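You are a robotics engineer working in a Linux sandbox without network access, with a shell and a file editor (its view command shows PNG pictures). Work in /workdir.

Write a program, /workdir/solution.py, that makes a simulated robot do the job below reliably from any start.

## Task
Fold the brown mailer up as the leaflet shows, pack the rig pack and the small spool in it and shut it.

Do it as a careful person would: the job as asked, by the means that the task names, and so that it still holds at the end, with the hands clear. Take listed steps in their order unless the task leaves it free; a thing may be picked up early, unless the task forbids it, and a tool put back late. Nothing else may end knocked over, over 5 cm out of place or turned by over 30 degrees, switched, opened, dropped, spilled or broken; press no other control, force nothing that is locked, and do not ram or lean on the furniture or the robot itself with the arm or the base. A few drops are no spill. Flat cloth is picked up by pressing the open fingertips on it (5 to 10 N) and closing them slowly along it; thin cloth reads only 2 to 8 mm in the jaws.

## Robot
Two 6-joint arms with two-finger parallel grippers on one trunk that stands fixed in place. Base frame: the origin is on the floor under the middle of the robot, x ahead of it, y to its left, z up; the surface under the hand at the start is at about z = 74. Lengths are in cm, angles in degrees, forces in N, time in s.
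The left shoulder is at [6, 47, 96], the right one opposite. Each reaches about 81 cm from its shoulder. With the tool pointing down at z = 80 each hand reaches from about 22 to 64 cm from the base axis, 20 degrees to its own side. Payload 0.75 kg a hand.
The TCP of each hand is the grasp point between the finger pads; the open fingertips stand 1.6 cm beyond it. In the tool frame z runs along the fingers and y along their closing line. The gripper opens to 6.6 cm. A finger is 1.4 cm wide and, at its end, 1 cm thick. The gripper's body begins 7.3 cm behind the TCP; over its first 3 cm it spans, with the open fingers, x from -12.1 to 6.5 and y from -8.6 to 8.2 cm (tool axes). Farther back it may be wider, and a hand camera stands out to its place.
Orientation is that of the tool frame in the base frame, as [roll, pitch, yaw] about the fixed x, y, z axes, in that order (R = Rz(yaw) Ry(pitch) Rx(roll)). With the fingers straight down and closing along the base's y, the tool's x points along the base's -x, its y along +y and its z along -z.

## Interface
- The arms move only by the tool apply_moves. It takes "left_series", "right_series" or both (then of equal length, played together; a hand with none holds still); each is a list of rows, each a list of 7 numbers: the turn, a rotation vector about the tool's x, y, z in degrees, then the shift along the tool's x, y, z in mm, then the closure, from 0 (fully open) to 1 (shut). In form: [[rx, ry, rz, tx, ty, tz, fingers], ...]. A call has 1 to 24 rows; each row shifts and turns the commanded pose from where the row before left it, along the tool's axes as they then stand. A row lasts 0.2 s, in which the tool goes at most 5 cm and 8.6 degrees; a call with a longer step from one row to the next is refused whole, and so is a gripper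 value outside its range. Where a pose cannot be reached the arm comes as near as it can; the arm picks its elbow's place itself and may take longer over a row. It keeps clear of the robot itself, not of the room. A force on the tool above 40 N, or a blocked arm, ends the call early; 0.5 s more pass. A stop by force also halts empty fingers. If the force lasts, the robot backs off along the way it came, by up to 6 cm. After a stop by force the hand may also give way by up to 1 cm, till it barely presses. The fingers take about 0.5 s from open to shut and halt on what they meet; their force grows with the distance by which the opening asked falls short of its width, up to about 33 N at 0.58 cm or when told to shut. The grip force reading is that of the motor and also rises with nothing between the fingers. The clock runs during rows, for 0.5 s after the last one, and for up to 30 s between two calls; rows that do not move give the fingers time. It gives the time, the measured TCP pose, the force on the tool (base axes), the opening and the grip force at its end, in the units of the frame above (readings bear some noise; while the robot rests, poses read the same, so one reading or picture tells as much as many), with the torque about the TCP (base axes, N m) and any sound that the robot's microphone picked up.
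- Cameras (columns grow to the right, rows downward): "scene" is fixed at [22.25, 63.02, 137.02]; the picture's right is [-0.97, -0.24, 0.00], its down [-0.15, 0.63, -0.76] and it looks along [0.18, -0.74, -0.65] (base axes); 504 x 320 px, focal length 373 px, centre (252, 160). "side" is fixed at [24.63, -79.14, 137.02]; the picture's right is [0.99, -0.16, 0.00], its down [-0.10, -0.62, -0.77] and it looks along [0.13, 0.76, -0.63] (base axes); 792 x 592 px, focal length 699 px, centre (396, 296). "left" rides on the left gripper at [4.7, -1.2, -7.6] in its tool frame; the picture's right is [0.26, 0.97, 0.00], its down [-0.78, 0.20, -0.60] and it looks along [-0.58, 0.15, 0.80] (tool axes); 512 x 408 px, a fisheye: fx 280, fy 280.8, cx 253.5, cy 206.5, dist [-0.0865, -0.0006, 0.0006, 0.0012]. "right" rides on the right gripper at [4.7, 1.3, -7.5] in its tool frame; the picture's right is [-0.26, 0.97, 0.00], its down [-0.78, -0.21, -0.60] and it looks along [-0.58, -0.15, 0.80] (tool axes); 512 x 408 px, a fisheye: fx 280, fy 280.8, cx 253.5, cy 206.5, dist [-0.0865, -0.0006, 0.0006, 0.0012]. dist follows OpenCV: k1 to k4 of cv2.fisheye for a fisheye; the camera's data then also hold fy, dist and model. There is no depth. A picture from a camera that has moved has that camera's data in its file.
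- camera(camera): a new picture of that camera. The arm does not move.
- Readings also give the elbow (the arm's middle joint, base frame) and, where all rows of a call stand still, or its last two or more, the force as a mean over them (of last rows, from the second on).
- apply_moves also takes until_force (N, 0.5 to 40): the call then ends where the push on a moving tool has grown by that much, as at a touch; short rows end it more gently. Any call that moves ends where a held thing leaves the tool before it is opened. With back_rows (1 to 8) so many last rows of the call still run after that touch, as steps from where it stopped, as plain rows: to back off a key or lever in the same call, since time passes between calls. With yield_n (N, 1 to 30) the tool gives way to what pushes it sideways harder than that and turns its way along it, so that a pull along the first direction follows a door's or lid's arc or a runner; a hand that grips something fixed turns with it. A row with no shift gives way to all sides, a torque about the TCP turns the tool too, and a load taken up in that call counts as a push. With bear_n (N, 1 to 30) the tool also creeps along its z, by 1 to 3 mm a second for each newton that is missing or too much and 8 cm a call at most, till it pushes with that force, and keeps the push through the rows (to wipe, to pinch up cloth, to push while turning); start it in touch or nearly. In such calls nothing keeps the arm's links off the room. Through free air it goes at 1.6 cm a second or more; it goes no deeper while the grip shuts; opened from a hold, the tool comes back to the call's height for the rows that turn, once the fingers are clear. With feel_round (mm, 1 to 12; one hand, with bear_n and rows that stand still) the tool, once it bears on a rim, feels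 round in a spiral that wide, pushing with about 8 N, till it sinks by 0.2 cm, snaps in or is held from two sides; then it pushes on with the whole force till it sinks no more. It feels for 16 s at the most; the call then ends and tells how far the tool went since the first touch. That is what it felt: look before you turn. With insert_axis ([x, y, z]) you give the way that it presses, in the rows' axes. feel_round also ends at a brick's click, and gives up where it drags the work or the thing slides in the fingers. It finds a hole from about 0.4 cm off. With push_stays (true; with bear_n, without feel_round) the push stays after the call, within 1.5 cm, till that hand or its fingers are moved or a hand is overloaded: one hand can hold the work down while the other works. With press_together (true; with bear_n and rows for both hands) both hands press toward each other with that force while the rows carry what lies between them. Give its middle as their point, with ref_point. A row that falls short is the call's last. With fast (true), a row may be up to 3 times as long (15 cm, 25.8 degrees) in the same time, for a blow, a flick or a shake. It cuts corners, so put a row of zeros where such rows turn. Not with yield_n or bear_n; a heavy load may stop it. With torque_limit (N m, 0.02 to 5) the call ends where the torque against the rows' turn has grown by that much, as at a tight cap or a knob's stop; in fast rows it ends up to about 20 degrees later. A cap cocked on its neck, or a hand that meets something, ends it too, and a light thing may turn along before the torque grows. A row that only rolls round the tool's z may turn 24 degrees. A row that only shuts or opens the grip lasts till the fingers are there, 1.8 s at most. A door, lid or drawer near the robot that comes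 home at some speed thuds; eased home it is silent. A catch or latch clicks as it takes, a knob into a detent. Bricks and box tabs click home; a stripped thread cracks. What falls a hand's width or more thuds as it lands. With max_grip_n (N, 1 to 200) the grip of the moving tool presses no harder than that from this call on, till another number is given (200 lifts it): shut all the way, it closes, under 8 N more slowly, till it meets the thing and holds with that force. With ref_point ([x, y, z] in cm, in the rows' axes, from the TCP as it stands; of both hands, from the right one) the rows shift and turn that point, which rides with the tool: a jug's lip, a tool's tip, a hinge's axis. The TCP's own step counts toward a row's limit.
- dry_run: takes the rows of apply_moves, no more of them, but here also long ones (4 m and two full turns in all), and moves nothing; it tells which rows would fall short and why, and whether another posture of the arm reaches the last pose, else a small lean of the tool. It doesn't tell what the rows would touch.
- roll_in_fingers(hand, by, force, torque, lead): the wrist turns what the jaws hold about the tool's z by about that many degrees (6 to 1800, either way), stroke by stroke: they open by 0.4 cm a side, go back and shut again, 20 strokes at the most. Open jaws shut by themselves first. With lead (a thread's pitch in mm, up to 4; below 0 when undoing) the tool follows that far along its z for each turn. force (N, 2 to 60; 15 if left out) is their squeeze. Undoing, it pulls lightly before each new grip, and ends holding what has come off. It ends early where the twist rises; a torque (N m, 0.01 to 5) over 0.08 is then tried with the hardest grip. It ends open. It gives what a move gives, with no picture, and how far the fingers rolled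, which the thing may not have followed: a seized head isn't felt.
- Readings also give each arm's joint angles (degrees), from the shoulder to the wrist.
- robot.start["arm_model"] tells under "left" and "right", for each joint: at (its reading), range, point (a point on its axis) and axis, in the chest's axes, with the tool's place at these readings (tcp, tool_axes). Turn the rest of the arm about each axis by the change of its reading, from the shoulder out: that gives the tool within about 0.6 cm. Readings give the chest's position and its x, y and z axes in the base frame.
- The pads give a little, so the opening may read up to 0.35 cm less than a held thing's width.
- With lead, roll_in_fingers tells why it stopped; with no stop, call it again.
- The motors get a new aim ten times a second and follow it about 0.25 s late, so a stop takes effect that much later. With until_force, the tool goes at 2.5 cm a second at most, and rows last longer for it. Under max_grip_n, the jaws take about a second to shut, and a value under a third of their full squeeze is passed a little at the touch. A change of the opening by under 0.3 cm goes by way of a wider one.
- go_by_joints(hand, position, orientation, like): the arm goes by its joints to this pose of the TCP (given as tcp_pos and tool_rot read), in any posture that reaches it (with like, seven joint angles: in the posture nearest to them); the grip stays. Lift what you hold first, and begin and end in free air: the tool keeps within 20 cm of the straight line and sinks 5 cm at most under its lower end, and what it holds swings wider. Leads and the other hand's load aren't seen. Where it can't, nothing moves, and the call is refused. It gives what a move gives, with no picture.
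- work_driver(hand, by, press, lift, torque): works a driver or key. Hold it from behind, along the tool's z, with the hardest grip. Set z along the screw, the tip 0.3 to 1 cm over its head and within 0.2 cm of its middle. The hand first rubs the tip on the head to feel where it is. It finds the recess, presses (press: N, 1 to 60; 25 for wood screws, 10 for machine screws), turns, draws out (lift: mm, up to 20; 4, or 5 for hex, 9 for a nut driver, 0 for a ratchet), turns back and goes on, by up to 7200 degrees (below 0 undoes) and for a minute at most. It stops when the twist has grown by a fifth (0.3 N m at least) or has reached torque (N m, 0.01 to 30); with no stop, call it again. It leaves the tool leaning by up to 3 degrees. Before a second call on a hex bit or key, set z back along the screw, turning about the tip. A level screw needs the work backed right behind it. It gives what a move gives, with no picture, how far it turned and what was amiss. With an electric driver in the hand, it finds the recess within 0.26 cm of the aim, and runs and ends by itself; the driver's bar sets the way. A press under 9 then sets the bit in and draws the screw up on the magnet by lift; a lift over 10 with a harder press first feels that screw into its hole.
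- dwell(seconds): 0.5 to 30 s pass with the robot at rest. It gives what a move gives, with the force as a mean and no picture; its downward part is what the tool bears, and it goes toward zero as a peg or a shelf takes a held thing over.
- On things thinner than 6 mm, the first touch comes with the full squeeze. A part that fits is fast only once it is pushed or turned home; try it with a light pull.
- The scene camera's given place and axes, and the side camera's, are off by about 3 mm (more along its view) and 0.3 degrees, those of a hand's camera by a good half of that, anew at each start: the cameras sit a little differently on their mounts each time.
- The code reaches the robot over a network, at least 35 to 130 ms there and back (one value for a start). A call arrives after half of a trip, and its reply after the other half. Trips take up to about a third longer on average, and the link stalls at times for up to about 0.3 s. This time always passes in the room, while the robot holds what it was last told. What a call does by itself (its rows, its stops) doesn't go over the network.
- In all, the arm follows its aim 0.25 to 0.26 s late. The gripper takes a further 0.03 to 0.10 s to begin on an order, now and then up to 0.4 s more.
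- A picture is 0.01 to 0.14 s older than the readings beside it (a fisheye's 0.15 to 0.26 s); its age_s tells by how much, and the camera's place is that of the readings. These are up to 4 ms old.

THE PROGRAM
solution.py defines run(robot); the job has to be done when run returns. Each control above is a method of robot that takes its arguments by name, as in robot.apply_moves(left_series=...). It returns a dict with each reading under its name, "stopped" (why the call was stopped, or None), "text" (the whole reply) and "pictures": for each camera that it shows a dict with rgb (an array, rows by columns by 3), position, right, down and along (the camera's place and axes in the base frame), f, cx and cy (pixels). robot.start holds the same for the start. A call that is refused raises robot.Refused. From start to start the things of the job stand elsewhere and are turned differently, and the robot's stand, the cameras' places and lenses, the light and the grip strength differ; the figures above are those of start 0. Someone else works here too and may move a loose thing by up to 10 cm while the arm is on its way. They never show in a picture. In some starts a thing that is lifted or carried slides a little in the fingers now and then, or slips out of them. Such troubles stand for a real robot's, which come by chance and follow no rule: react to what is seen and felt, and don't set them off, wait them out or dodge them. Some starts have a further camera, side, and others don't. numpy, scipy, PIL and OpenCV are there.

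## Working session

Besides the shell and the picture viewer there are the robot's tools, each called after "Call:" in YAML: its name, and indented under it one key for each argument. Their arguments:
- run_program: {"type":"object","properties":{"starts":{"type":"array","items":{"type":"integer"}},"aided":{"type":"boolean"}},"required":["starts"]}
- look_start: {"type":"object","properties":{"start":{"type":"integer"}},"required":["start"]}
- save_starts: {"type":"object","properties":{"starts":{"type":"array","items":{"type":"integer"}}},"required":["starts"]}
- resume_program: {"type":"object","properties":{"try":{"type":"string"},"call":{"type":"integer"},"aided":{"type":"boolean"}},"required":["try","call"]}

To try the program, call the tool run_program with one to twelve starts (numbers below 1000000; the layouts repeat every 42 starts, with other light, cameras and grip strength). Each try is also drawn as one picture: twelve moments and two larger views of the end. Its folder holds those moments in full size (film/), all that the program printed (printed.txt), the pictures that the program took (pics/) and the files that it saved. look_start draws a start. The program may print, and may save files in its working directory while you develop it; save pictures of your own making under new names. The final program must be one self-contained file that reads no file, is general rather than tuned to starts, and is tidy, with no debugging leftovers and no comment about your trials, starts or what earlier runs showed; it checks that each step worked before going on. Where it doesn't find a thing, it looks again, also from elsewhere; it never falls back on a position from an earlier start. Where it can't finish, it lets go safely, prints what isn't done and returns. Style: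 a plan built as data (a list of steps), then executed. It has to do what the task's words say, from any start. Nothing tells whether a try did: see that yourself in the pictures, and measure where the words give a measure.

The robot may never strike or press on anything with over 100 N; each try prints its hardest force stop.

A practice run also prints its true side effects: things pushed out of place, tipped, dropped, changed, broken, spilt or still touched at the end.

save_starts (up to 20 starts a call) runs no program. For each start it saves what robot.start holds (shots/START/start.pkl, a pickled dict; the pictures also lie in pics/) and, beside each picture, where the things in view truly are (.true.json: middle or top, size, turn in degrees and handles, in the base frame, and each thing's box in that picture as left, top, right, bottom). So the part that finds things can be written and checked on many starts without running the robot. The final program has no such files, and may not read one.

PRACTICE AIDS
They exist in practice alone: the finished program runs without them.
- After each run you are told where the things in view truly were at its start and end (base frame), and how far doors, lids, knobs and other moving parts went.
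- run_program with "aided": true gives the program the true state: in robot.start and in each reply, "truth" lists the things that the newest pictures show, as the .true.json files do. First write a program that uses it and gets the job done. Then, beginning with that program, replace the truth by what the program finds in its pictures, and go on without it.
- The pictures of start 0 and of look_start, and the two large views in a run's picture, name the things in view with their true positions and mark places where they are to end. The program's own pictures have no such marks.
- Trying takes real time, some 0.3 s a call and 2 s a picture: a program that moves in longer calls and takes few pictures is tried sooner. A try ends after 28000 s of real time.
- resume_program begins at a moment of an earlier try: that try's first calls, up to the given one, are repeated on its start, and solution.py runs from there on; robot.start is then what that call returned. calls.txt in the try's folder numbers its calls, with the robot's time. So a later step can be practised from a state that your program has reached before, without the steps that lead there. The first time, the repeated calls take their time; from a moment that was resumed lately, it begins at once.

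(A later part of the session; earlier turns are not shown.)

```bash
cd /workdir && cat parts/3_eyes.py; cat harness.py
```

```text
# ---------------------------------------------------------------- seeing

COARSE = 4      # pixels to a cell of the coarse picture


def edge_samples(step=.6):
    """Points along the panels' edges: panel, place, direction, and the hinge that lies there."""
    samples = []
    for index, (name, points) in enumerate(OUTLINES.items()):
        near = [hinge for hinge, (parent, _, _) in HINGES.items() if name in (hinge, parent)]
        for a, b in zip(points, np.roll(points, -1, 0)):
            n = int(length(b - a) / step)
            for p in a + (b - a) * (np.arange(n)[:, None] + .5) / max(n, 1):
                in_notch = abs(p[0]) < 1.3 and p[1] < -10.9
                in_tab = abs(p[0]) > 20.9 and abs(p[1]) < 1.2
                hinges = [h for h in near if abs((p - HINGES[h][1]) @ HINGES[h][2]) < .01]
                if n > 1 and not in_notch and not in_tab:
                    samples.append((index, [*p, 0], [*unit(b - a), 0], PANELS.index((hinges or ['base'])[0])))
    return map(np.array, zip(*samples))


def turns_with(panel, hinge):
    return panel == hinge or panel != 'base' and turns_with(HINGES[panel][0], hinge)


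EDGE_PANEL, EDGE_POINT, EDGE_WAY, EDGE_HINGE = edge_samples()
TURNS_WITH = {hinge: np.array([turns_with(panel, hinge) for panel in PANELS]) for hinge in HINGES}


def robot_balls(arm):
    """Balls (x, y, z, radius) that cover an arm."""
    p, R = arm.pose(arm.q)
    finger = [(0, side * (arm.width / 2 + y), z, radius) for side in (-1, 1) for y, z, radius in
              ((.2, -.3, .6), (.4, -1.2, .9), (.6, -2.4, 1.3), (.9, -3.8, 1.8), (1.2, -5.6, 2.4), (1.3, -8, 2.6))]
    body = [(0, y, -10.5, 2.8) for y in (-6.5, -3.2, 0, 3.2, 6.5)] + [(0, 0, z, 4.2) for z in (-14, -18, -22)]
    balls = np.array(finger + body + [(5, 0, -10.5, 2.8), (-9.5, 0, -12.5, 3.6), (-5, 0, -14, 3)])
    _, points, _ = chain(arm.name, arm.q)
    links = np.vstack([forearm_points(arm, arm.q), np.linspace(points[1], points[2], 8)])
    return np.vstack([np.c_[balls[:, :3] @ R.T + p, balls[:, 3]], np.c_[links, np.full(len(links), 5.)]])


class Camera:
    """A camera's lens, the errors of its given place, and the table's colour as it sees it."""
    DOUBT = np.array([.4, .4, .4, .3, .3, .3])

    def __init__(self, picture, arm=None):
        self.arm, self.errors = arm, arm.errors if arm else np.zeros(6)
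        self.centre = np.array([picture['cx'], picture['cy']])
        self.focal = np.array([picture['f'], picture.get('fy', picture['f'])])
        self.bend = picture['dist'] if picture.get('model') == 'fisheye' else None
        self.table, self.table_share = np.array([105, 112, 115], np.float32), 20
        self.height, self.width = picture['rgb'].shape[:2]
        cells = np.stack(np.meshgrid(np.arange(self.width // COARSE), np.arange(self.height // COARSE)), -1)
        self.rays = self.rays_at(cells * COARSE + (COARSE - 1) / 2).astype(np.float32)

    def radius(self, angle):
        if self.bend is None:
            return np.tan(np.minimum(angle, 1.4))
        return angle * np.polyval([*self.bend[::-1], 1], angle**2)

    def pixels(self, points):
        off = length(points[..., :2]) + 1e-9
        radius = self.radius(np.minimum(np.arctan2(off, points[..., 2]), 1.7))
        return self.centre + self.focal * points[..., :2] * (radius / off)[..., None]

    def rays_at(self, pixels):
        flat, angles = (pixels - self.centre) / self.focal, np.linspace(0, 1.4, 400)
        angle = np.interp(length(flat), self.radius(angles), angles)[..., None]
        return np.concatenate([unit(flat) * np.sin(angle), np.cos(angle)], -1)


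@dataclass
class Place:
    """Where a camera is. Its errors are reckoned as a shift and a turn about the pivot."""
    position: np.ndarray
    axes: np.ndarray
    pivot: np.ndarray

    def carried(self, R, shift):
        return Place(R @ self.position + shift, R @ self.axes, R @ self.pivot + shift)

    def off(self, offset):
        R = turn(offset[3:])
        return self.carried(R, self.pivot - R @ self.pivot + offset[:3])

    def offset_to(self, other):
        R = other.axes @ self.axes.T
        return np.r_[other.position + R @ (self.pivot - self.position) - self.pivot, turn_of(R)]


class View:
    """One picture, sorted into card, background and robot."""

    def __init__(self, picture, camera, arms):
        self.camera, self.q = camera, camera.arm and camera.arm.q
        self.given = Place(np.array(picture['position']), np.array([picture[k] for k in ('right', 'down', 'along')]).T,
                           np.array(picture['position']))
        self.place = self.reckoned(camera.errors)
        self.rgb = cv2.GaussianBlur(picture['rgb'].astype(np.float32), (0, 0), .8)
        balls = np.vstack([robot_balls(arm) for arm in arms])
        toward = balls[:, :3] - self.place.position
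        nearness = np.sqrt(np.maximum(length(toward)**2 - balls[:, 3]**2, 1))
        ahead = length(toward) > balls[:, 3] + .5
        self.hidden = (self.rays() @ (toward / nearness[:, None])[ahead].T.astype(np.float32) > 1).any(-1)
        self.coarse = cv2.resize(self.rgb, self.hidden.shape[::-1], interpolation=cv2.INTER_AREA)
        self.note_table()
        self.brown, self.light = self.tones(self.rgb)
        brown, light = self.tones(self.coarse)
        self.evidence = np.where(brown > .07, 1, -(light > -.55).astype(np.float32)) * ~self.hidden

    def reckoned(self, errors):
        """The camera's place, if these are the errors of its arm or mount."""
        arm = self.camera.arm
        if not arm:
            return replace(self.given.off(errors), pivot=np.array([36, 14, TABLE]))
        (p0, R0), (p1, R1) = arm.pose(self.q, np.zeros(12)), arm.pose(self.q, errors)
        R = R1 @ R0.T
        return replace(self.given.carried(R, p1 - R @ p0 + R1 @ errors[9:]), pivot=p1)

    def rays(self):
        return self.camera.rays @ self.place.axes.T.astype(np.float32)

    def landing(self, rays, z=TABLE):
        return self.place.position + rays * ((z - self.place.position[2]) / np.minimum(rays[..., 2:], -1e-3))

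    def pixels(self, points):
        return self.camera.pixels((points - self.place.position) @ self.place.axes)

    def coarse_at(self, image, points, outside=0):
        cells = (self.pixels(points) - (COARSE - 1) / 2) / COARSE
        return ndimage.map_coordinates(image, [cells[..., 1], cells[..., 0]], order=1, cval=outside)

    def note_table(self):
        """The table is the coolest grey of which there is much."""
        x, y, _ = np.moveaxis(self.landing(self.rays()), -1, 0)
        colours = self.coarse[(abs(x - 42) < 17) & (abs(y - 8) < 32) & ~self.hidden]
        if len(colours) < 50:
            colours = self.coarse.reshape(-1, 3)
        colours = colours[colours.sum(1) >= .5 * np.percentile(colours.sum(1), 70)]
        warmth = (colours[:, 0] - colours[:, 2]) / (colours.sum(1) + 1)
        table = colours[(abs(warmth - np.percentile(warmth, 15)) < .03) & (abs(warmth + .025) < .075)]
        if len(table) > self.camera.table_share:
            self.camera.table, self.camera.table_share = np.median(table, 0), len(table)

    def tones(self, rgb):
        """Brownness and log brightness, both 0 on the table."""
        rgb = rgb / self.camera.table
        total = rgb.sum(-1)
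        return (rgb[..., 0] - rgb[..., 2]) / (total + .15), np.log(total / 3 + .03)

    def edges(self, box, reach):
        """Look for the mailer's visible edges within reach of where they should be."""
        R, shift = box.frames
        folded = np.array([name == 'base' or abs(box[name]) > 25 for name in PANELS])[EDGE_HINGE]
        panel, flat, flat_way = EDGE_PANEL[folded], EDGE_POINT[folded], EDGE_WAY[folded]
        place = lambda vectors: np.einsum('nij,nj->ni', R[panel], vectors)
        way, eye = place(flat_way), self.place.position
        out = unit(np.cross(way, place(flat) + shift[panel] - eye))
        out *= np.sign((out * np.cross(way, R[panel, :, 2])).sum(1))[:, None]
        flat = flat + EZ * CARD / 2 * np.sign((out * R[panel, :, 2]).sum(1))[:, None]
        points = place(flat) + shift[panel]

        eye_flat = np.einsum('pi,pij->pj', eye - shift, R)[:, None]
        covered, backed = False, False
        for off in (-.15, .3):
            seen = (points + off * out - shift[:, None]) @ R
            part = eye_flat[..., 2] / (eye_flat[..., 2] - seen[..., 2] + 1e-9)
            hit = (part > 0) & (beyond(eye_flat + part[..., None] * (seen - eye_flat)) < .05)
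            hit[panel, np.arange(len(panel))] = False
            covered, backed = covered | (hit & (part < 1) & (abs(seen[..., 2]) > .2)).any(0), hit.any(0)
        clear = self.coarse_at(self.hidden.astype(np.float32), points, 1) < .3
        keep = clear & ~covered & (length(np.cross(way, unit(points - eye))) > .25)
        panel, flat, points, way, out, backed = (a[keep] for a in (panel, flat, points, way, out, backed))

        pixel = self.pixels(points)
        along, across = ((self.pixels(points + .05 * v) - pixel) / .05 for v in (way, out))
        across -= unit(along) * (across * unit(along)).sum(1)[:, None]
        scale = length(across)
        span = np.maximum(reach, 2.5 / scale)
        steps = np.arange(-23, 24) * np.maximum(span / 20, .5 / scale)[:, None]
        spots = pixel[:, None] + steps[..., None] * across[:, None] + np.array([-.2, 0, .2])[:, None, None, None] * along[:, None]
        brown, light = (ndimage.map_coordinates(image, [spots[..., 1], spots[..., 0]], order=1, cval=none).mean(0)
                        for image, none in ((self.brown, 0), (self.light, -3)))
        steps, inner, outer = steps[:, 3:-3], np.s_[:, :-6], np.s_[:, 6:]
        rim = (brown[inner] - brown[outer]) / .06 * (light[outer] > -.6) * (brown[outer] < .09)
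        fold = np.minimum(abs(light[inner] - light[outer]) / .1, 4) * (np.minimum(brown[inner], brown[outer]) > .04)
        strength = np.where(backed[:, None], fold, rim) * (abs(steps) <= span[:, None])
        best = (strength * (1 - .4 * (steps / span[:, None])**2)).argmax(1)[:, None]
        peak = np.take_along_axis(strength, best, 1)
        weight = np.maximum(strength - .6 * peak, 0) * (abs(np.arange(41) - best) <= 5) + 1e-9
        miss = (weight * steps).sum(1) / weight.sum(1)
        dark = (light[:, 17:30].min(1) < -.6) & (brown[:, 17:30].min(1) < .03)
        normal = unit(np.cross(way, points + miss[:, None] * out - eye)) @ self.place.axes
        spread = np.hypot(.6 / scale, np.where(backed, .12, .05))
        return Edges(panel, flat, normal, spread, miss, peak[:, 0] > 1, backed, dark)


@dataclass
class Edges:
    panel: np.ndarray
    flat: np.ndarray        # the sample's place in the flat blank
    normal: np.ndarray      # of the plane through the camera in which the edge was found
    spread: np.ndarray
    miss: np.ndarray
    found: np.ndarray
    backed: np.ndarray      # there is card behind it
    dark: np.ndarray        # too dark to tell

    def tally(self):
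        """Points for the edges that are where they should be, and the count of those that are and aren't."""
        right = self.found & (abs(self.miss) < 2.2 * self.spread)
        wrong = ~right & ~self.dark
        rim = ~self.backed
        return np.array([np.where(rim, right - 1. * wrong, .6 * right - .3 * wrong).sum(),
                         (right & rim).sum(), (wrong & rim).sum()])


@dataclass
class Fit:
    box: Box
    places: list
    spread: np.ndarray
    score: float
    right: int
    wrong: int

    @property
    def good(self):
        return self.right > 25 and self.right > 1.5 * self.wrong


POSE = ['x', 'y', 'yaw']


def changed(box, names, change):
    change = dict(zip(names, change))
    return Box(box.pose + [change.pop(name, 0) for name in POSE],
               {**box.angles, **{name: box[name] + by for name, by in change.items()}})


def slopes(box, names, panel, points):
    """How points of the mailer move with each of the named quantities."""
    out, local = [], (points - box.origin) @ box.R
    for name in names:
        if name in HINGES:
            parent, at, (dx, dy) = HINGES[name]
            axis = np.radians(box.panel(parent)[0] @ [dy, -dx, 0])
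            out.append(np.cross(axis, points - box.on(parent, *at)) * TURNS_WITH[name][panel, None])
        else:
            near = changed(box, [name], [.01])
            out.append((local @ near.R.T + near.origin - points) / .01)
    return np.reshape(out, (len(names), len(points), 3))


def fit(box, views, doubt, view_doubts, reaches):
    """Bring the mailer's edges onto those in the views. The doubts tell what may change, and how far."""
    names, places = list(doubt), [view.place for view in views]
    prior = 1 / np.concatenate([list(doubt.values()), *view_doubts])**2
    x, now = np.zeros(len(prior)), box
    blocks = [slice(len(names) + 6 * i, len(names) + 6 * i + 6) for i in range(len(views))]
    for reach in reaches:
        found = [view.edges(now, reach) for view in views]
        for _ in range(3):
            information, pull, (R, shift) = np.diag(prior), -prior * x, now.frames
            for view, edges, block in zip(views, found, blocks):
                points = np.einsum('nij,nj->ni', R[edges.panel], edges.flat) + shift[edges.panel]
                normal = edges.normal @ view.place.axes.T
                miss = (normal * (points - view.place.position)).sum(1)
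                J = np.zeros((len(miss), len(x)))
                J[:, :len(names)] = (slopes(now, names, edges.panel, points) * normal).sum(-1).T
                J[:, block] = -np.c_[normal, np.radians(np.cross(points - view.place.pivot, normal))]
                spread = np.maximum(edges.spread, reach / 7)
                weight = .3 * edges.found / spread**2 / (1 + (miss / spread / 1.8)**2)
                information, pull = information + J.T * weight @ J, pull - J.T @ (weight * miss)
            x += np.linalg.solve(information, pull)
            now = changed(box, names, x)
            for view, place, block in zip(views, places, blocks):
                view.place = place.off(x[block])
    tally = sum(view.edges(now, .45).tally() for view in views)
    result = Fit(now, [view.place for view in views], np.linalg.inv(information), tally[0] - prior @ x**2 / 2, *tally[1:])
    for view, place in zip(views, places):
        view.place = place
    return result


def search(box, views, span, swing, count=3):
    """The poses near the given one at which the mailer best covers brown and only brown."""
    flat = Box((0, 0, 0), box.angles)
    R, shift = flat.frames
    inward = np.cross(EZ, EDGE_WAY)
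    inside, around = ((np.einsum('nij,nj->ni', R[EDGE_PANEL], EDGE_POINT + off * inward) + shift[EDGE_PANEL])[::5]
                      for off in (1, -2))
    around = around[(around[:, 2] < TABLE + .5) & (np.array([flat.distance(p[None]) for p in around]) > 1.5)]
    points, sign = np.vstack([inside, around]), np.r_[np.ones(len(inside)), -np.ones(len(around))]
    points = points - TABLE * EZ
< truncated lines 296-392 >
...]), .5, (160, 220)

    def __init__(self, views, blank):
        cells = np.moveaxis(np.indices(self.CELLS), 0, -1) * self.CELL + self.CORNER
        points = np.dstack([cells, np.full(self.CELLS, TABLE)])
        bare, wood = np.zeros(self.CELLS), np.zeros(self.CELLS)
        for view in views:
            eye = view.place.position
            past_stand = eye[0] + (cells[..., 0] - eye[0]) * (eye[2] - 84) / (eye[2] - TABLE) > 19
            steep = -unit(points - eye)[..., 2]
            weight = (view.coarse_at(view.hidden.astype(np.float32), points, 1) < .1) * past_stand * steep**2 * (steep > .3)
            pixels = view.pixels(points).astype(np.float32)
            brown, light = (cv2.remap(image, pixels, None, cv2.INTER_LINEAR) for image in (view.brown, view.light))
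            plain = (abs(brown) < .035) & (abs(light + .08) < .37)
            bare += weight * np.where(plain, 1.5, -1. * (light > -.45))
            wood += weight * np.where(brown > .07, 1, -1. * (light > -.45))
        under = beyond(((points.reshape(-1, 3) - blank.origin) @ blank.R)[None]).min(0).reshape(self.CELLS) < 1.2
        free = self.opened(~self.opened(~(bare > 0) & ~under, 1.5), 2.5)
        boards = np.zeros(self.CELLS, np.uint8)
        labels, count = ndimage.label(self.opened((wood > 0) & ~under, 1))
        for piece in (labels == i + 1 for i in range(count)):
            hull = cv2.fillConvexPoly(np.zeros_like(boards), cv2.convexHull(cv2.findNonZero(piece.astype(np.uint8))), 1)
            if piece.sum() > 60 and cells[piece][:, 0].mean() < 65 and free[abs(self.away(hull) - 2.5) < 1].mean() > .3:
                boards |= hull
        ahead = cells - blank.pose[:2]
        leaflet = ~free & (self.away(boards) > 1) & (ahead[..., 0] > np.maximum(12, .8 * abs(ahead[..., 1])))
        self.to_board, self.to_leaflet = self.away(boards), self.away(self.opened(leaflet, 5))
        self.to_edge = self.away(~free & (self.to_board > 2))

    def away(self, mask):
        return ndimage.distance_transform_edt(mask == 0) * self.CELL if mask.any() else np.full(self.CELLS, 99.)

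    def opened(self, mask, width):
        return self.away(self.away(~mask) > width / 2) <= width / 2

    def at(self, grid, points):
        i, j = np.clip(np.rint((points[..., :2] - self.CORNER) / self.CELL).astype(int), 0, np.array(self.CELLS) - 1).T
        return grid[i, j].T

    def room(self, points, boards=2.7):
        """The least distance from the points to the leaflet and to what lies on the boards."""
        height = points[:, 2] - TABLE
        return min((self.at(self.to_leaflet, points) + .25 * height - .5).min(),
                   np.maximum(self.at(self.to_board, points) - .5, height - boards).min())

    def room_to_lie(self, rim):
        """The same for the mailer, whose base also has to stay on the table."""
        return min(self.room(rim), off_stand(rim), self.at(self.to_edge, rim[:16]).min())


THICK, BOARD = 1.7, .9
AROUND = np.array([heading(azimuth) for azimuth in range(0, 360, 15)])


@dataclass
class Item:
    """A thing to pack. It is told by a patch: the pack's blue body, the spool's white label."""
    name: str
    width: float
    round: bool
    play: float     # how far the patch's outline may stray
    slot: float     # its place along the mailer

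    def corners(self, place):
        patch = 2.25 * AROUND + THICK / 2 * EZ if self.round else list(product((-2.5, 2.5), (-3.25, 3.25), (-.85, .85)))
        return patch @ turn(EZ * place[3]).T + place[:3]

    def patches(self, view):
        masks = [(view.light > level) & (abs(view.brown) < .07) for level in (-.5, -.15, .2)] if self.round else [view.brown < -.13]
        for mask in masks:
            for contour in cv2.findContours(mask.astype(np.uint8), cv2.RETR_LIST, cv2.CHAIN_APPROX_NONE)[0]:
                if 25 < len(contour) < 900 and cv2.contourArea(contour, True) < 0:
                    yield view.camera.rays_at(contour[:, 0].astype(float)) @ view.place.axes.T

    def match(self, view, rays, level):
        """The share of a patch's outline that the item explains if it lies on this level, and its place then."""
        flat = lambda toward: view.landing(toward, level + THICK)
        outline, place = flat(rays), lambda x: np.array([x[0], x[1], level + THICK / 2, x[2]])
        area = lambda points: cv2.contourArea(cv2.convexHull(points[:, :2].astype(np.float32)))
        shape = lambda x: flat(self.corners(place(x)) - view.place.position)
        pixel = length(outline[0] - view.place.position) / view.camera.focal[0]
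        middle, reach = outline.mean(0)[:2], (outline @ AROUND.T).max(0) + pixel * (.4 if self.round else 1.5)
        if length(middle - [42, -8]) > 45 or not .45 < area(outline) / area(shape([*middle, 0])) < 1.3:
            return 0, None
        middle += (reach - (shape([*middle, 0]) @ AROUND.T).max(0)) @ AROUND[:, :2] * 2 / len(AROUND)
        misses = lambda x: np.r_[(shape(x) @ AROUND.T).max(0) + x[3] - reach, x[3]]
        best = min((least_squares(misses, [*middle, yaw, 0], loss='cauchy', f_scale=.12, x_scale=[1, 1, 15, 1], ftol=1e-4)
                    for yaw in ((0,) if self.round else (0, 45, 90, 135))), key=lambda result: result.cost)
        found, fitting = place(best.x), abs(best.fun[:-1]) < self.play + .6 * pixel
        if self.round:
            ring = lambda image, radius: ndimage.map_coordinates(
                image, view.pixels(found[:3] + THICK / 2 * EZ + radius * AROUND).T[::-1], order=1)
            fitting &= (np.median(ring(view.light, 1.8)) - ring(view.light, 2.5) > .35) & (ring(view.brown, 2.5) > -.13)
        return fitting.mean() * (best.fun.min() > -3.2 * self.play - pixel), found

    def spot(self, view, level=None):
        """The item's middle and yaw, or None. With no level given, it lies on a board or on the table."""
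        matches = [(*self.match(view, rays, level or TABLE + BOARD), rays) for rays in self.patches(view)]
        share, place, rays = max(matches, key=lambda match: match[0], default=(0, None, None))
        if share < .55:
            return None
        on_board = view.coarse_at(view.evidence, place[:3] - THICK / 2 * EZ + 4.3 * AROUND).sum() > 0
        return place if level or on_board else self.match(view, rays, TABLE)[1]


PACK, SPOOL = Item('rig pack', 5., False, .16, -3.5), Item('small spool', 5.4, True, .08, 2.8)


"development only: runs mailer.py with logging, checkpoints and (optionally) the truth in place of vision"
import sys,os,time,pickle,copy,traceback
sys.path.insert(0,'/workdir')
import mailer
from mailer import *
np.set_printoptions(precision=1,suppress=True,linewidth=200)
NAMES={'front wall':'front','back wall':'back','lid':'lid','tuck flap':'tuck'}
for w,s in(('left','L'),('right','R')):
    NAMES.update({f'{w} front ear':'front_ear'+s,f'{w} back ear':'back_ear'+s,f'{w} lid wing':'wing'+s,f'{w} outer wall':'outer'+s,f'{w} wall top':'top'+s,f'{w} inner wall':'inner'+s})
short=lambda n:n.replace('front_ear','fe').replace('back_ear','be').replace('outer','o').replace('inner','i').replace('top','t').replace('wing','w')
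def log(*a):
    with open('log.txt','a') as f: print(*a,file=f)
class Proxy:
    def __init__(s,robot,calls=0):
        s.robot,s.start,s.Refused,s.calls,s.truth,s.time,s.pics=robot,robot.start,robot.Refused,calls,{},0,[]; s.note(robot.start); s.wait=0; s.peak=0
    def note(s,r):
        for t in r.get('truth') or []: s.truth[t['name']]=dict(t,call=s.calls)
        s.time=r.get('time',s.time)
    shown={}; nth=0
    def trace(s,r,kw):
        h='left' if 'left_series' in kw else 'right'; b=s.job.box; A={NAMES[t['name'][13:]]:t['now'] for t in r.get('truth') or [] if 'now' in t and t['name'][13:] in NAMES}
        new={k:v for k,v in A.items() if abs(v-s.shown.get(k,0))>2}; s.shown={**s.shown,**new}
        log('    ~%s w%.2f/%.0f'%(h[0],r[h+'_grip_width'],r[h+'_finger_force']),'F%d,%d,%d'%tuple(np.array(r[h+'_ft_force'])@b.R),' '.join(f'{short(k)}={v:.0f}' for k,v in new.items()))
    def __getattr__(s,name):
        def call(**kw):
            t=time.time(); s.calls+=1
            try: r=getattr(s.robot,name)(**kw)
            except s.Refused as e: log('    refused',name,str(e)[:110]); raise
            s.wait+=time.time()-t; s.note(r)
            if name=='camera': s.pics.append((s.calls,kw['camera'])); s.nth+=1
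            if r.get('stopped'): log('    stop',s.calls,re.sub('the held thing |; the commanded.*|stopped in |the force on the tool passed its limit at |\\(the readings.*','',str(r['stopped']))[:70])
            if TRACE and name=='apply_moves' and (lambda h:r[h+'_grip_width']>.5 and r[h+'_finger_force']>2 or r[h+'_ft_force'][2]>7)('left' if 'left_series' in kw else 'right') and s.job.key.split()[0] in TRACE: s.trace(r,kw)
            for m in re.findall('heard[^\n]*',r['text']): log('    ',m[7:30])
            return r
        return call
class DevJob(Job):
    use_truth=True; offset=NOTHING; last=NOTHING; shown={}; key=''
    def true_box(s,base,since):
        T={k:t for k,t in s.rig.robot.truth.items() if t['call']>=since}
        if 'brown mailer' not in T: return None,{}
        m=T['brown mailer']; A={NAMES[k[13:]]:t['now'] for k,t in T.items() if 'now' in t and k[13:] in NAMES}
        s.tilt=m['tilt']
        return Box(s.offset+[*m['centre'][:2],m['yaw']],{**base.angles,**{k:v for k,v in A.items() if abs(v)>1.5 or base[k]}}),A
    def choose(s,arm,*a,**k):
        r=s.chosen=super().choose(arm,*a,**k); return r
    def approach(s,*a,**k):
        try: return super().approach(*a,**k)
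        finally: r=s.chosen; sys._getframe(1).f_code.co_name=='present' or log('   ',','.join('%.3g'%v for v in np.hstack(r[2])) if r[2] else '','' if r[0]>.7 else '%.1f %s'%(r[0],r[1][4:10]))
    def observe(s,states,doubt):
        rb=s.rig.robot; since=rb.calls+1; rb.pics=[]; t0=time.process_time()
        state=dict(states=[(b.pose,b.angles) for b in states],doubt=doubt,arms=copy.deepcopy(s.rig.arms),grips=[g.name for g in s.grips.values()],step=s.key,
                   cameras={n:(c.errors.copy(),c.table,c.table_share) for n,c in s.eyes.cameras.items()})
        try: seen=super().observe(states,doubt); err=None
        except Stuck as e: seen,err=None,e
        true,A=s.true_box(states[0],since)
        pickle.dump(dict(state,pics=rb.pics,nth=rb.nth,true=true and (true.pose,true.angles),known=A),open('look_%03d.pkl'%since,'wb'))
        ref=true or seen
        if ref:
            new={k:v for k,v in ref.angles.items() if abs(v-s.shown.get(k,0))>2.5}; s.shown={**s.shown,**new}
            off='' if not true else 'LOST' if seen is None else (str(seen.pose-true.pose) if seen.apart(true)>.5 else '')+' '.join(f'{short(k)}{seen[k]-v:+.0f}' for k,v in A.items() if abs(seen[k]-v)>5)
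            moved=abs(ref.pose-s.last)@[1,1,.3]>.9; s.last=ref.pose if moved else s.last
            if new or off or moved: log('    @%d'%since,'%.1f,%.1f,%.0f'%tuple(ref.pose) if moved else '',' '.join(f'{short(k)}={v:.0f}' for k,v in new.items()),('TILT%d'%s.tilt if true and s.tilt else ''),'<'+off+'>' if off else '')
        if s.use_truth=='rescue' and true:
            if seen is None or seen.apart(true)>1.5 or max(abs(seen[k]-v) for k,v in A.items() if k[:3] not in('top','inn'))>16: log('    RESCUE'); return true
        elif s.use_truth and true: return true
        if err: raise err
        return seen
    def spot(s,item):
        rb=s.rig.robot; rb.pics=[]; since=rb.calls+1; seen=super().spot(item); t=rb.truth.get(item.name); fresh=t and t['call']>=since
        place=np.array([*t['centre'],t['yaw']]) if fresh else None
        if fresh and seen is not None:
            e=seen-place; e[3]=0 if item.round else wrap(2*e[3])/2
        log('    item',rb.pics[-1][1],'' if seen is None else seen,'NONE' if seen is None else '<%s>'%e if fresh else '', 'TILT%d'%t['tilt'] if fresh and t.get('tilt') else '', 'inbox '+str((place[:3]-s.box.origin)@s.box.R) if fresh and s.box.contains(place[:3]) else '')
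        pickle.dump(dict(arms=copy.deepcopy(s.rig.arms),pics=rb.pics,nth=rb.nth,truth=rb.truth,box=(s.box.pose,s.box.angles),item=item.name,cameras={n:(c.errors.copy(),c.table,c.table_share) for n,c in s.eyes.cameras.items()}),open('item_%03d.pkl'%rb.calls,'wb'))
        return place if s.use_truth and fresh and seen is None else seen
    def off_middle(s,item):
        r=super().off_middle(item); t=s.rig.robot.truth.get(item.name); p,R=s.right.pose(s.right.q)
        log('    inhand',r@s.box.R,'true',(s.offset+t['centre']-p-held_middle(R))@s.box.R if t else ''); return r
    def save(s,name):
        rb=s.rig.robot; s.rig.robot=None; shots=s.eyes.shots; s.eyes.shots=[]; 
        try: pickle.dump(s,open(name,'wb'))
        finally: s.rig.robot=rb; s.eyes.shots=shots
def wrap_steps():
    for i,stage in enumerate(PLAN):
        for step in stage.steps:
            def act(job,*args,inner=step.act,i=i):
                rb=job.rig.robot; job.key=inner.__name__+''.join(' '+str(getattr(a,'name',a)) for a in args[:1]); job.stage=i
                log(f'{job.key} c{rb.calls}')
                try: inner(job,*args)
                except Stuck as e: log('    STUCK','' if str(e).startswith('stopped') else e); raise
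            step.act=act
T0=time.time(); TRACE=[]; mailer.print=lambda *a:None
def go(robot,truth=True,stop=99,resume=None,first=None,trace=()):
    wrap_steps()
    if resume:
        job=pickle.load(open(resume,'rb')); job.rig.robot=Proxy(robot,int(resume[-7:-4])); first=job.stage if first is None else first
    else: job=DevJob(Proxy(robot)); first=0
    job.use_truth=truth; rb=job.rig.robot; rb.job=job; TRACE.extend(trace)
    try:
        for i,stage in list(enumerate(PLAN))[first:stop]:
            if not complete(job,stage): log('FAILED',stage.name); print('FAILED',stage.name); break
        else: log('ALL DONE')
        log(f'end call {rb.calls} t={rb.time:.0f} real={time.time()-T0:.0f}/{rb.wait:.0f}')
        if stop==99:
            for arm in(job.left,job.right): job.park(arm)
    except Exception: log(traceback.format_exc()); print('CRASH')
    return job
def survey_report(job):
    m=job.rig.robot.truth.get('brown mailer')
    if m: job.offset=(job.box.pose-[*m['centre'][:2],m['yaw']])*[1,1,0]; log('    blank off',job.offset)
    for n,c in job.eyes.cameras.items():
        res=[v.reckoned(c.errors).offset_to(seen.carried(job.box.R,job.box.origin)) for v,seen,_ in job.eyes.shots if v.camera is c]
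        log('   ',n,len(res),c.errors,'rms',np.sqrt(np.mean(np.square(res),0)).round(2).tolist() if res else '')
    t=job.table; img=np.dstack([t.to_leaflet==0,t.to_edge>0,t.to_board==0]).astype(np.uint8)*200
    for pose,col in((job.box.pose,(255,255,255)),(job.station(FOLDING,job.box),(0,0,0))):
        for p in job.box.moved(pose).rim(): i,k=np.rint((p[:2]-t.CORNER)/t.CELL).astype(int); img[np.clip(i,0,159),np.clip(k,0,219)]=col
    cv2.imwrite('table.png',img[::-1,::-1])
_survey=Job.survey
def survey(job): _survey(job); survey_report(job)
PLAN[0].steps[0].act=survey
```

```bash
cd /workdir && sed -n 294,395p parts/3_eyes.py
```

```text
    points, sign = np.vstack([inside, around]), np.r_[np.ones(len(inside)), -np.ones(len(around))]
    points = points - TABLE * EZ
    reach, layers = span + 29, np.arange(int(points[:, 2].max()) + 2)
    steps = np.arange(-reach, reach + 1)
    grid = np.stack(np.meshgrid(box.pose[0] + steps, box.pose[1] + steps, TABLE + layers, indexing='ij'), -1)
    evidence = np.lib.stride_tricks.sliding_window_view(sum(view.coarse_at(view.evidence, grid) for view in views),
                                                        (2 * span + 1,) * 2, (0, 1))
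    yaws = box.pose[2] + np.arange(-swing, swing + .1, 4)
    cells = [np.rint(points @ turn(EZ * yaw).T + [29, 29, 0]).astype(int) for yaw in yaws]
    scores = np.array([np.tensordot(sign, evidence[tuple(cell.T)], 1) for cell in cells])
    peaks = np.argwhere(scores == ndimage.maximum_filter(scores, 7))
    best = sorted(peaks, key=lambda i: -scores[tuple(i)])[:count]
    return [box.moved([box.pose[0] + x - span, box.pose[1] + y - span, yaws[yaw]]) for yaw, x, y in best]


class Eyes:
    """The cameras, their calibration on the flat blank, and the looks at the mailer."""

    def __init__(self, rig):
        self.rig, self.shots = rig, []
        self.cameras = {name: Camera(picture, rig.arms.get(name)) for name, picture in rig.robot.start['pictures'].items()}
        self.fixed = [name for name in self.cameras if name not in rig.arms]

    def view(self, name, picture=None):
        return View(picture or self.rig.picture(name), self.cameras[name], self.rig.arms.values())

    def forget(self):
        self.shots.clear()
        for camera in self.cameras.values():
            camera.errors[:] = 0

    @staticmethod
    def settle(views):
        for view in views:
            view.place = view.reckoned(view.camera.errors)

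    @staticmethod
    def find_blank(views):
        doubts = [[1.5, 1.5, 1, 4, 4, 4] if view.camera.arm else [.5, .5, .5, .3, .3, .3] for view in views]
        fits = [fit(box, views, dict(x=3, y=3, yaw=6), doubts, (3, 2, 1.2, .7, .4))
                for box in search(Box((38, 15, -90)), views, 21, 180)]
        return max(fits, key=lambda found: found.score)

    def sight(self, view, blank):
        """Note where the flat blank says that this view's camera is."""
        fits, reckoned = [], view.place
        for seen in [blank] + (search(blank, [view], 6, 12, 1) if view.camera.arm else []):
            R = blank.R @ seen.R.T
            view.place = reckoned.carried(R, blank.origin - R @ seen.origin)
            doubt = [3, 3, 3, 8, 8, 8] if view.camera.arm else [2, 2, .5, .4, .4, 2]
            fits.append(fit(blank, [view], {}, [doubt], (2.5, 1.8, 1.2, .7, .4, .3)))
        best = max(fits, key=lambda found: found.score)
        view.place = best.places[0] if best.good else reckoned
        if best.good:
            self.shots.append((view, best.places[0].carried(blank.R.T, -blank.R.T @ blank.origin), best.spread))
        return best.good

    def calibrate(self, blank, cameras):
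        """Fit the cameras' and arms' errors to the sightings; with several cameras also the blank's pose."""
        errors = [camera.errors for camera in cameras]
        doubt = np.concatenate([[3, 3, 5] if len(cameras) > 1 else [1e-3] * 3] + [(c.arm or c).DOUBT for c in cameras])
        ends = np.cumsum([3] + [len(e) for e in errors])
        shots = [(view, seen, cameras.index(view.camera), np.linalg.inv(np.linalg.cholesky(
            spread + np.diag([.1] * 3 + [.3] * 3 if view.camera.arm else [.03] * 6)**2)))
            for view, seen, spread in self.shots if view.camera in cameras]

        def misses(x):
            box, parts = Box(blank.pose + x[:3]), np.split(x, ends)[1:]
            return np.concatenate([weight @ view.reckoned(parts[i]).offset_to(seen.carried(box.R, box.origin))
                                   for view, seen, i, weight in shots] + [x / doubt])
        x = np.concatenate([NOTHING] + errors)
        for loss in ('soft_l1', 'cauchy'):
            x = least_squares(misses, x, loss=loss, f_scale=2, x_scale=doubt, ftol=1e-4).x
        for own, part in zip(errors, np.split(x, ends)[1:]):
            own[:] = part
        return Box(blank.pose + x[:3])

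    @staticmethod
    def best_of(states, views, doubt):
        """The state that fits best. The first one is the expected one and gets a head start."""
        doubts = [[.2, .2, .2, .5, .5, .5] if view.camera.arm else [.15] * 6 for view in views]
        first = fit(states[0], views, doubt, doubts, (1.6, 1, .6, .4))
        first.score += 4
        others = [fit(state.moved(first.box.pose if first.good else state.pose), views, doubt, doubts, (1, .6, .4))
                  for state in states[1:]]
        return max([first] + others, key=lambda found: found.score)

    def track(self, states, views, doubt):
        """The same; if that leaves many edges unexplained, the mailer is also sought farther off."""
        fits = [self.best_of(states, views, doubt)]
        if fits[0].right < 3 * fits[0].wrong + 20:
            fits += [self.best_of([state.moved(guess.pose) for state in states], views, {**doubt, 'x': 2, 'y': 2, 'yaw': 5})
                     for guess in search(states[0], views, 13, 40)]
        return max(fits, key=lambda found: found.score)


class Table:
    """What stands on the table: the boards, which are low, and the leaflet, which leans away."""
    CORNER, CELL, CELLS = np.array([10., -50]), .5, (160, 220)

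    def __init__(self, views, blank):
        cells = np.moveaxis(np.indices(self.CELLS), 0, -1) * self.CELL + self.CORNER
```

```bash
cd /workdir && cat parts/1_base.py
```

```text
"""Folds the brown mailer, packs the rig pack and the small spool in it and shuts it.

The job is the list PLAN at the end of this file. Lengths are in cm, angles in degrees,
forces in N. The mailer's own frame has X along its long side, Y toward the lid and Z up,
with the origin on the table under the middle of its base.
"""
import math
import re
from dataclasses import dataclass, field, replace
from functools import cached_property, partial
from itertools import product
from operator import attrgetter

import cv2
import numpy as np
from scipy import ndimage
from scipy.optimize import least_squares
from scipy.spatial import cKDTree
from scipy.spatial.transform import Rotation

EX, EY, EZ = np.eye(3)
NOTHING = np.zeros(3)
TABLE = 74.0


class Stuck(Exception):
    """A move could not be made, or did not do what it should."""


# ---------------------------------------------------------------- geometry

def sind(angle):
    return math.sin(math.radians(angle))


def cosd(angle):
    return math.cos(math.radians(angle))


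def wrap(angle):
    return (angle + 180) % 360 - 180


def length(v):
    return np.sqrt(np.square(v).sum(-1))


def unit(v):
    return v / (length(v)[..., None] + 1e-12)


def heading(azimuth):
    return np.array([cosd(azimuth), sind(azimuth), 0])


def turn(vector):
    """The rotation matrix of a rotation vector."""
    angle = math.hypot(*vector) + 1e-12
    x, y, z = (float(part) / angle for part in vector)
    s, c = sind(angle), cosd(angle)
    k = 1 - c
    return np.array([[c + k * x * x, k * x * y - s * z, k * x * z + s * y],
                     [k * x * y + s * z, c + k * y * y, k * y * z - s * x],
                     [k * x * z - s * y, k * y * z + s * x, c + k * z * z]])


def turn_of(R):
    return Rotation.from_matrix(R).as_rotvec(degrees=True)


def cross(a, b):
    return np.array([a[1] * b[2] - a[2] * b[1], a[2] * b[0] - a[0] * b[2], a[0] * b[1] - a[1] * b[0]])


def frame(z, y):
    return np.array([cross(y, z), y, z]).T


def hand_axes(azimuth, tilt, spin, lean=0):
    """Fingers down and closing along spin, then tilted so that the wrist moves toward
    azimuth; lean turns the hand about its closing line and raises its wide side."""
    return turn(heading(azimuth + 90) * tilt) @ frame(-EZ, heading(spin)) @ turn(-EY * lean)


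# ---------------------------------------------------------------- the arms

SHOULDER = {'left': np.array([6., 47, 96]), 'right': np.array([6., -47, 96])}
MIRROR = {'left': -1, 'right': 1}
UPPER_ARM, FOREARM, HAND, TIP, OPEN = np.array([5.955, 0, 30]), 30., 19.97, 1.6, 6.6
TOOL = np.array([[0, 0, 1.], [0, 1, 0], [-1, 0, 0]])
LOWEST = np.array([-175, -104, 2, -175, -105, -175.])
HIGHEST = np.array([175, 70, 178, 175, 126, 175.])
STIFFNESS = np.array([2.6, 4.4, 5.5, .9, 1.7, .5])


def chain(hand, q):
    """The axis of each joint, a point on each axis, and the tool's axes."""
    s = MIRROR[hand]
    waist = turn(EZ * s * q[0])
    fore = waist @ turn(EY * (q[1] + q[2] - 90))
    rolled = fore @ turn(EX * s * q[3])
    R = rolled @ turn(EY * q[4]) @ turn(EX * s * q[5]) @ TOOL
    shoulder = SHOULDER[hand]
    elbow = shoulder + waist @ turn(EY * q[1]) @ UPPER_ARM
    wrist = elbow + FOREARM * fore[:, 0]
    axes = [s * EZ, waist[:, 1], waist[:, 1], s * fore[:, 0], rolled[:, 1], s * R[:, 2]]
    return np.array(axes), np.array([shoulder, shoulder, elbow, wrist, wrist, wrist]), R


def tool_pose(hand, q):
    _, points, R = chain(hand, q)
    return points[3] + HAND * R[:, 2], R


def flipped(q):
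    """The other wrist posture for the same tool pose."""
    return np.array([q[0], q[1], q[2], wrap(q[3] + 180), -q[4], wrap(q[5] + 180)])


def joints_for(hand, p, R, near=None):
    s, upper, crank = MIRROR[hand], math.hypot(*UPPER_ARM), math.atan2(UPPER_ARM[0], UPPER_ARM[2])
    x, y, z = (p - HAND * R[:, 2] - SHOULDER[hand]).tolist()
    far = math.hypot(x, y, z)
    if not 5 < far < upper + FOREARM - .04:
        return None
    waist = math.degrees(math.atan2(y, x))
    rise = math.asin(z / far) + math.acos((upper**2 + far**2 - FOREARM**2) / (2 * upper * far))
    shoulder = 90 - math.degrees(crank + rise)
    elbow = 180 + math.degrees(crank - math.acos((upper**2 + FOREARM**2 - far**2) / (2 * upper * FOREARM)))
    M = (turn((0, 0, waist)) @ turn((0, shoulder + elbow - 90, 0))).T @ R @ TOOL.T
    wrist = s * math.atan2(M[1, 0], -M[2, 0]), math.acos(min(1, max(-1, M[0, 0]))), s * math.atan2(M[0, 1], M[0, 2])
    q = np.array([s * waist, shoulder, elbow, *map(math.degrees, wrist)])
    if near is None:
        return q
    return near + min(wrap(q - near), wrap(flipped(q) - near), key=lambda d: abs(d).sum())


def leeway(postures):
    """Degrees left to a joint's limit, a stretched elbow or a straight wrist."""
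    Q = np.atleast_2d(postures)
    return min((Q - LOWEST).min(), (HIGHEST - Q).min(), Q[:, 2].min() - 18, abs(Q[:, 4]).min() - 10) - 2


@dataclass
class Way:
    """A pose of the fingertips to go through. What is left out stays as it was."""
    p: np.ndarray = None
    R: np.ndarray = None
    gap: float = None
    push: np.ndarray = None
    rows: int = 1
    step: float = 3.
    box: 'Box' = None       # the mailer as it will be by then
    touch: float = 6.5      # so much of the fingers may touch it
    shun: tuple = ()        # but not these panels


class Arm:
    """One arm: what it reads, what it was told, and how it strays from both."""
    DOUBT = np.array([2, 1, 1, 4, 4, 4, .7, .7, .7, .18, .18, .18])

    def __init__(self, name, reply):
        self.name = name
        self.errors = np.zeros(12)          # of the joints, the shoulder's place and the camera's
        self.read(reply)
        self.aim, self.want = self.read_pose, self.q
        self.gap, self.push, self.squeeze = OPEN, NOTHING, 200
        self.adrift = False                 # after a stop the commanded pose is only roughly known
        self.last_way = np.zeros(6)         # the direction in which each joint last moved
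        self.extra_lag, self.samples = np.zeros((2, 6)), np.ones((2, 6))

    def read(self, reply):
        angles = Rotation.from_euler('xyz', reply[self.name + '_tool_rot'], degrees=True)
        self.read_pose = np.array(reply[self.name + '_tcp_pos']), angles.as_matrix()
        self.width = reply[self.name + '_grip_width']
        self.force = np.array(reply[self.name + '_ft_force'])
        self.q = np.delete(reply[self.name + '_joint angles'], 2)
        finer = joints_for(self.name, *self.read_pose, self.q)
        if finer is not None and abs(finer - self.q).max() < .3:
            self.q = finer

    def pose(self, q, errors=None):
        """The true fingertip place and tool axes at the read joint angles q."""
        errors = self.errors if errors is None else errors
        p, R = tool_pose(self.name, q + errors[:6])
        return p + errors[6:9] + TIP * R[:, 2], R

    def posture(self, p, R, near=None):
        near = None if near is None else near + self.errors[:6]
        q = joints_for(self.name, p - self.errors[6:9] - TIP * R[:, 2], R, near)
        return None if q is None else q - self.errors[:6]

    def higher(self, q, rise):
        """The same wrist angles with the wrist higher, drawn in where the arm would be stretched."""
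        _, points, R = chain(self.name, q)
        wrist = points[3] - points[0]
        if rise == 0 or wrist[2] > 34:
            return q
        wrist[2] = min(wrist[2] + rise, 34)
        wrist[:2] *= min(1, np.sqrt(57**2 - wrist[2]**2) / length(wrist[:2]))
        return np.r_[joints_for(self.name, wrist + points[0] + HAND * R[:, 2], R)[:3], q[3:]]

    def filled(self, ways):
        last = Way(*self.pose(self.want), self.gap, self.push)
        for way in ways:
            kept = {key: getattr(last, key) for key in ('p', 'R', 'gap', 'push') if getattr(way, key) is None}
            last = replace(way, **kept)
            yield last

    def path(self, ways, swing=6.):
        """Rows of (joint angles, opening, push) along straight lines through the ways."""
        (p, R), q, push, rows = self.pose(self.want), self.want, self.push, []
        for way in self.filled(ways):
            vector = turn_of(R.T @ way.R)
            n = int(np.ceil(max(way.rows, length(way.p - p) / way.step, length(vector) / swing) - 1e-6))
            for part in np.arange(1, n + 1) / n:
                q = self.posture(p + (way.p - p) * part, R @ turn(vector * part), q)
                if q is None or (q < LOWEST + 1).any() or (q > HIGHEST - 1).any():
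                    raise Stuck(f'the {self.name} arm does not reach')
                rows.append((q, way.gap, push + (way.push - push) * part))
            p, R, push = way.p, way.R, way.push
        return rows

    def commands(self, path):
        """Joint commands that make up for the soft joints' sag and friction and give the push."""
        at, way, out = self.q, self.last_way, []
        for q, _, push in path:
            moves = abs(q - at) > .08
            way, at = np.where(moves, np.sign(q - at), way), np.where(moves, q, at)
            axes, points, R = chain(self.name, q)
            torque = lambda place, force: (axes * np.cross(place - points, force)).sum(1) / 100
            masses = [(1, .79, points[1] + .69 * (points[2] - points[1])),
                      (2, .74, points[2] + .62 * (points[3] - points[2])), (5, .75, points[3] + R @ [-.5, 0, 8.5])]
            weight = sum(torque(place, -9.81 * kg * EZ) * (np.arange(6) <= link) for link, kg, place in masses)
            sag = np.array([0, .15, .35, 0, 0, 0]) + weight * [0, .17, 0, .7, .5, 0]
            friction = np.array([.17, .55 + .08 * abs(weight[1]), .45, .22, .22, .22])
            lead = way * max(0, 1 - length(push) / 8)
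            lag = sag - lead * friction + self.extra_lag[0] * (1 + lead) / 2 + self.extra_lag[1] * (1 - lead) / 2
            out.append((q - lag + torque(points[3] + HAND * R[:, 2], push) / STIFFNESS, way))
        return out

    def learn(self, before):
        """After a move through free air: note how far each joint stayed behind."""
        miss = self.q - self.want
        for j in np.flatnonzero(((self.want - before) * self.last_way > .4) & (abs(miss) < 2)):
            side = int(self.last_way[j] < 0)
            self.samples[side, j] += 1
            self.extra_lag[side, j] += miss[j] * max(.25, 1 / self.samples[side, j])


class Rig:
    """Turns paths into calls of the robot."""

    def __init__(self, robot):
        self.robot = robot
        self.arms = {name: Arm(name, robot.start) for name in SHOULDER}
        self.clicks = 0

    def listen(self, reply):
        self.clicks += len(re.findall('heard.*click', reply['text']))
        return reply

    def take(self, reply):
        for arm in self.arms.values():
            arm.read(reply)
        return self.listen(reply)

    def picture(self, camera):
        return self.listen(self.robot.camera(camera=camera))['pictures'][camera]

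    def wait(self, seconds):
        self.take(self.robot.dwell(seconds=seconds))

    def jump(self, arm, q):
        """Go by the joints; this also makes the commanded pose known again after a stop."""
        p, R = tool_pose(arm.name, q)
        angles = Rotation.from_matrix(R).as_euler('xyz', degrees=True)
        reply = self.take(self.robot.go_by_joints(hand=arm.name, position=p.tolist(), orientation=angles.tolist(),
                                                  like=np.insert(q, 2, 0).tolist()))
        arm.aim, arm.want, arm.last_way, arm.push, arm.adrift = (p, R), q, np.zeros(6), NOTHING, False
        if reply['stopped'] or abs(arm.q - q).max() > 12:
            self.give_up([arm], reply['stopped'] or 'the arm took another posture')

    def give_up(self, arms, why):
        for arm in arms:
            arm.aim, arm.want, arm.push, arm.adrift = arm.read_pose, arm.q, NOTHING, True
        raise Stuck(why)

    def play(self, paths, squeeze=200, free=False, sliding=False):
        """Play the arms' paths together. With sliding, card may slip from between the fingers."""
        count = max(map(len, paths.values()))
        paths = {arm: path + path[-1:] * (count - len(path)) for arm, path in paths.items()}
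        commands = {arm: arm.commands(path) for arm, path in paths.items()}
        rows, marks = self.rows(paths, commands)
        for first in range(0, len(marks), 24):
            series = {arm.name + '_series': rows[arm][first:first + 24] for arm in paths}
            limit = {'max_grip_n': squeeze} if any(arm.squeeze != squeeze for arm in paths) else {}
            reply = self.take(self.robot.apply_moves(**series, **limit))
            stopped = reply['stopped'] or ('out of reach' in reply['text'] and 'a row fell short')
            row = re.search(r'row (\d+)', reply['text']) if stopped else None
            i, aims = marks[min(first + (int(row[1]) if row else 24), len(marks)) - 1]
            slid = stopped and sliding and 'left the tool' in stopped
            for arm, path in paths.items():
                arm.squeeze = squeeze
                if slid:
                    self.jump(arm, commands[arm][i][0])
                else:
                    arm.aim = aims[arm]
                (arm.want, arm.gap, arm.push), arm.last_way = path[i], commands[arm][i][1]
            if slid:
                eased = {arm: [(arm.want, arm.gap + .3, arm.push)] + path[i + 1:] for arm, path in paths.items()}
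                return self.play(eased, squeeze, free, sliding)
            if stopped:
                self.give_up(paths, stopped)
        if free and count > 4:
            for arm, path in paths.items():
                arm.learn(path[-4][0])

    @staticmethod
    def rows(paths, commands):
        """The robot's rows, and for each the index in the paths and the commanded poses after it."""
        rows, marks, aims = {arm: [] for arm in paths}, [], {arm: arm.aim for arm in paths}
        for i in range(len(next(iter(paths.values())))):
            goals = {arm: tool_pose(arm.name, commands[arm][i][0]) for arm in paths}
            size = max(max(length(p - aims[arm][0]) / 4.9, length(turn_of(aims[arm][1].T @ R)) / 8.5)
                       for arm, (p, R) in goals.items())
            for left in range(int(size) + 1, 0, -1):
                for arm, (p, R) in list(aims.items()):
                    vector, shift = turn_of(R.T @ goals[arm][1]) / left, (goals[arm][0] - p) / left
                    closure = np.clip(1 - paths[arm][i][1] / OPEN, 0, 1)
                    rows[arm].append(np.r_[vector, R.T @ shift * 10, closure].tolist())
                    aims[arm] = p + shift, R @ turn(vector)
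                marks.append((i, dict(aims)))
        return rows, marks

    def go(self, arm, *ways, **how):
        self.play({arm: arm.path(ways)}, **how)

    def bear(self, arm, force):
        """Add what the joints' friction took from a downward push. Gives the push that is now asked."""
        missing = min(force - arm.force[2], 11)
        if missing > 1:
            self.go(arm, Way(push=arm.push - missing * EZ, rows=2))
        return -arm.push[2]
```

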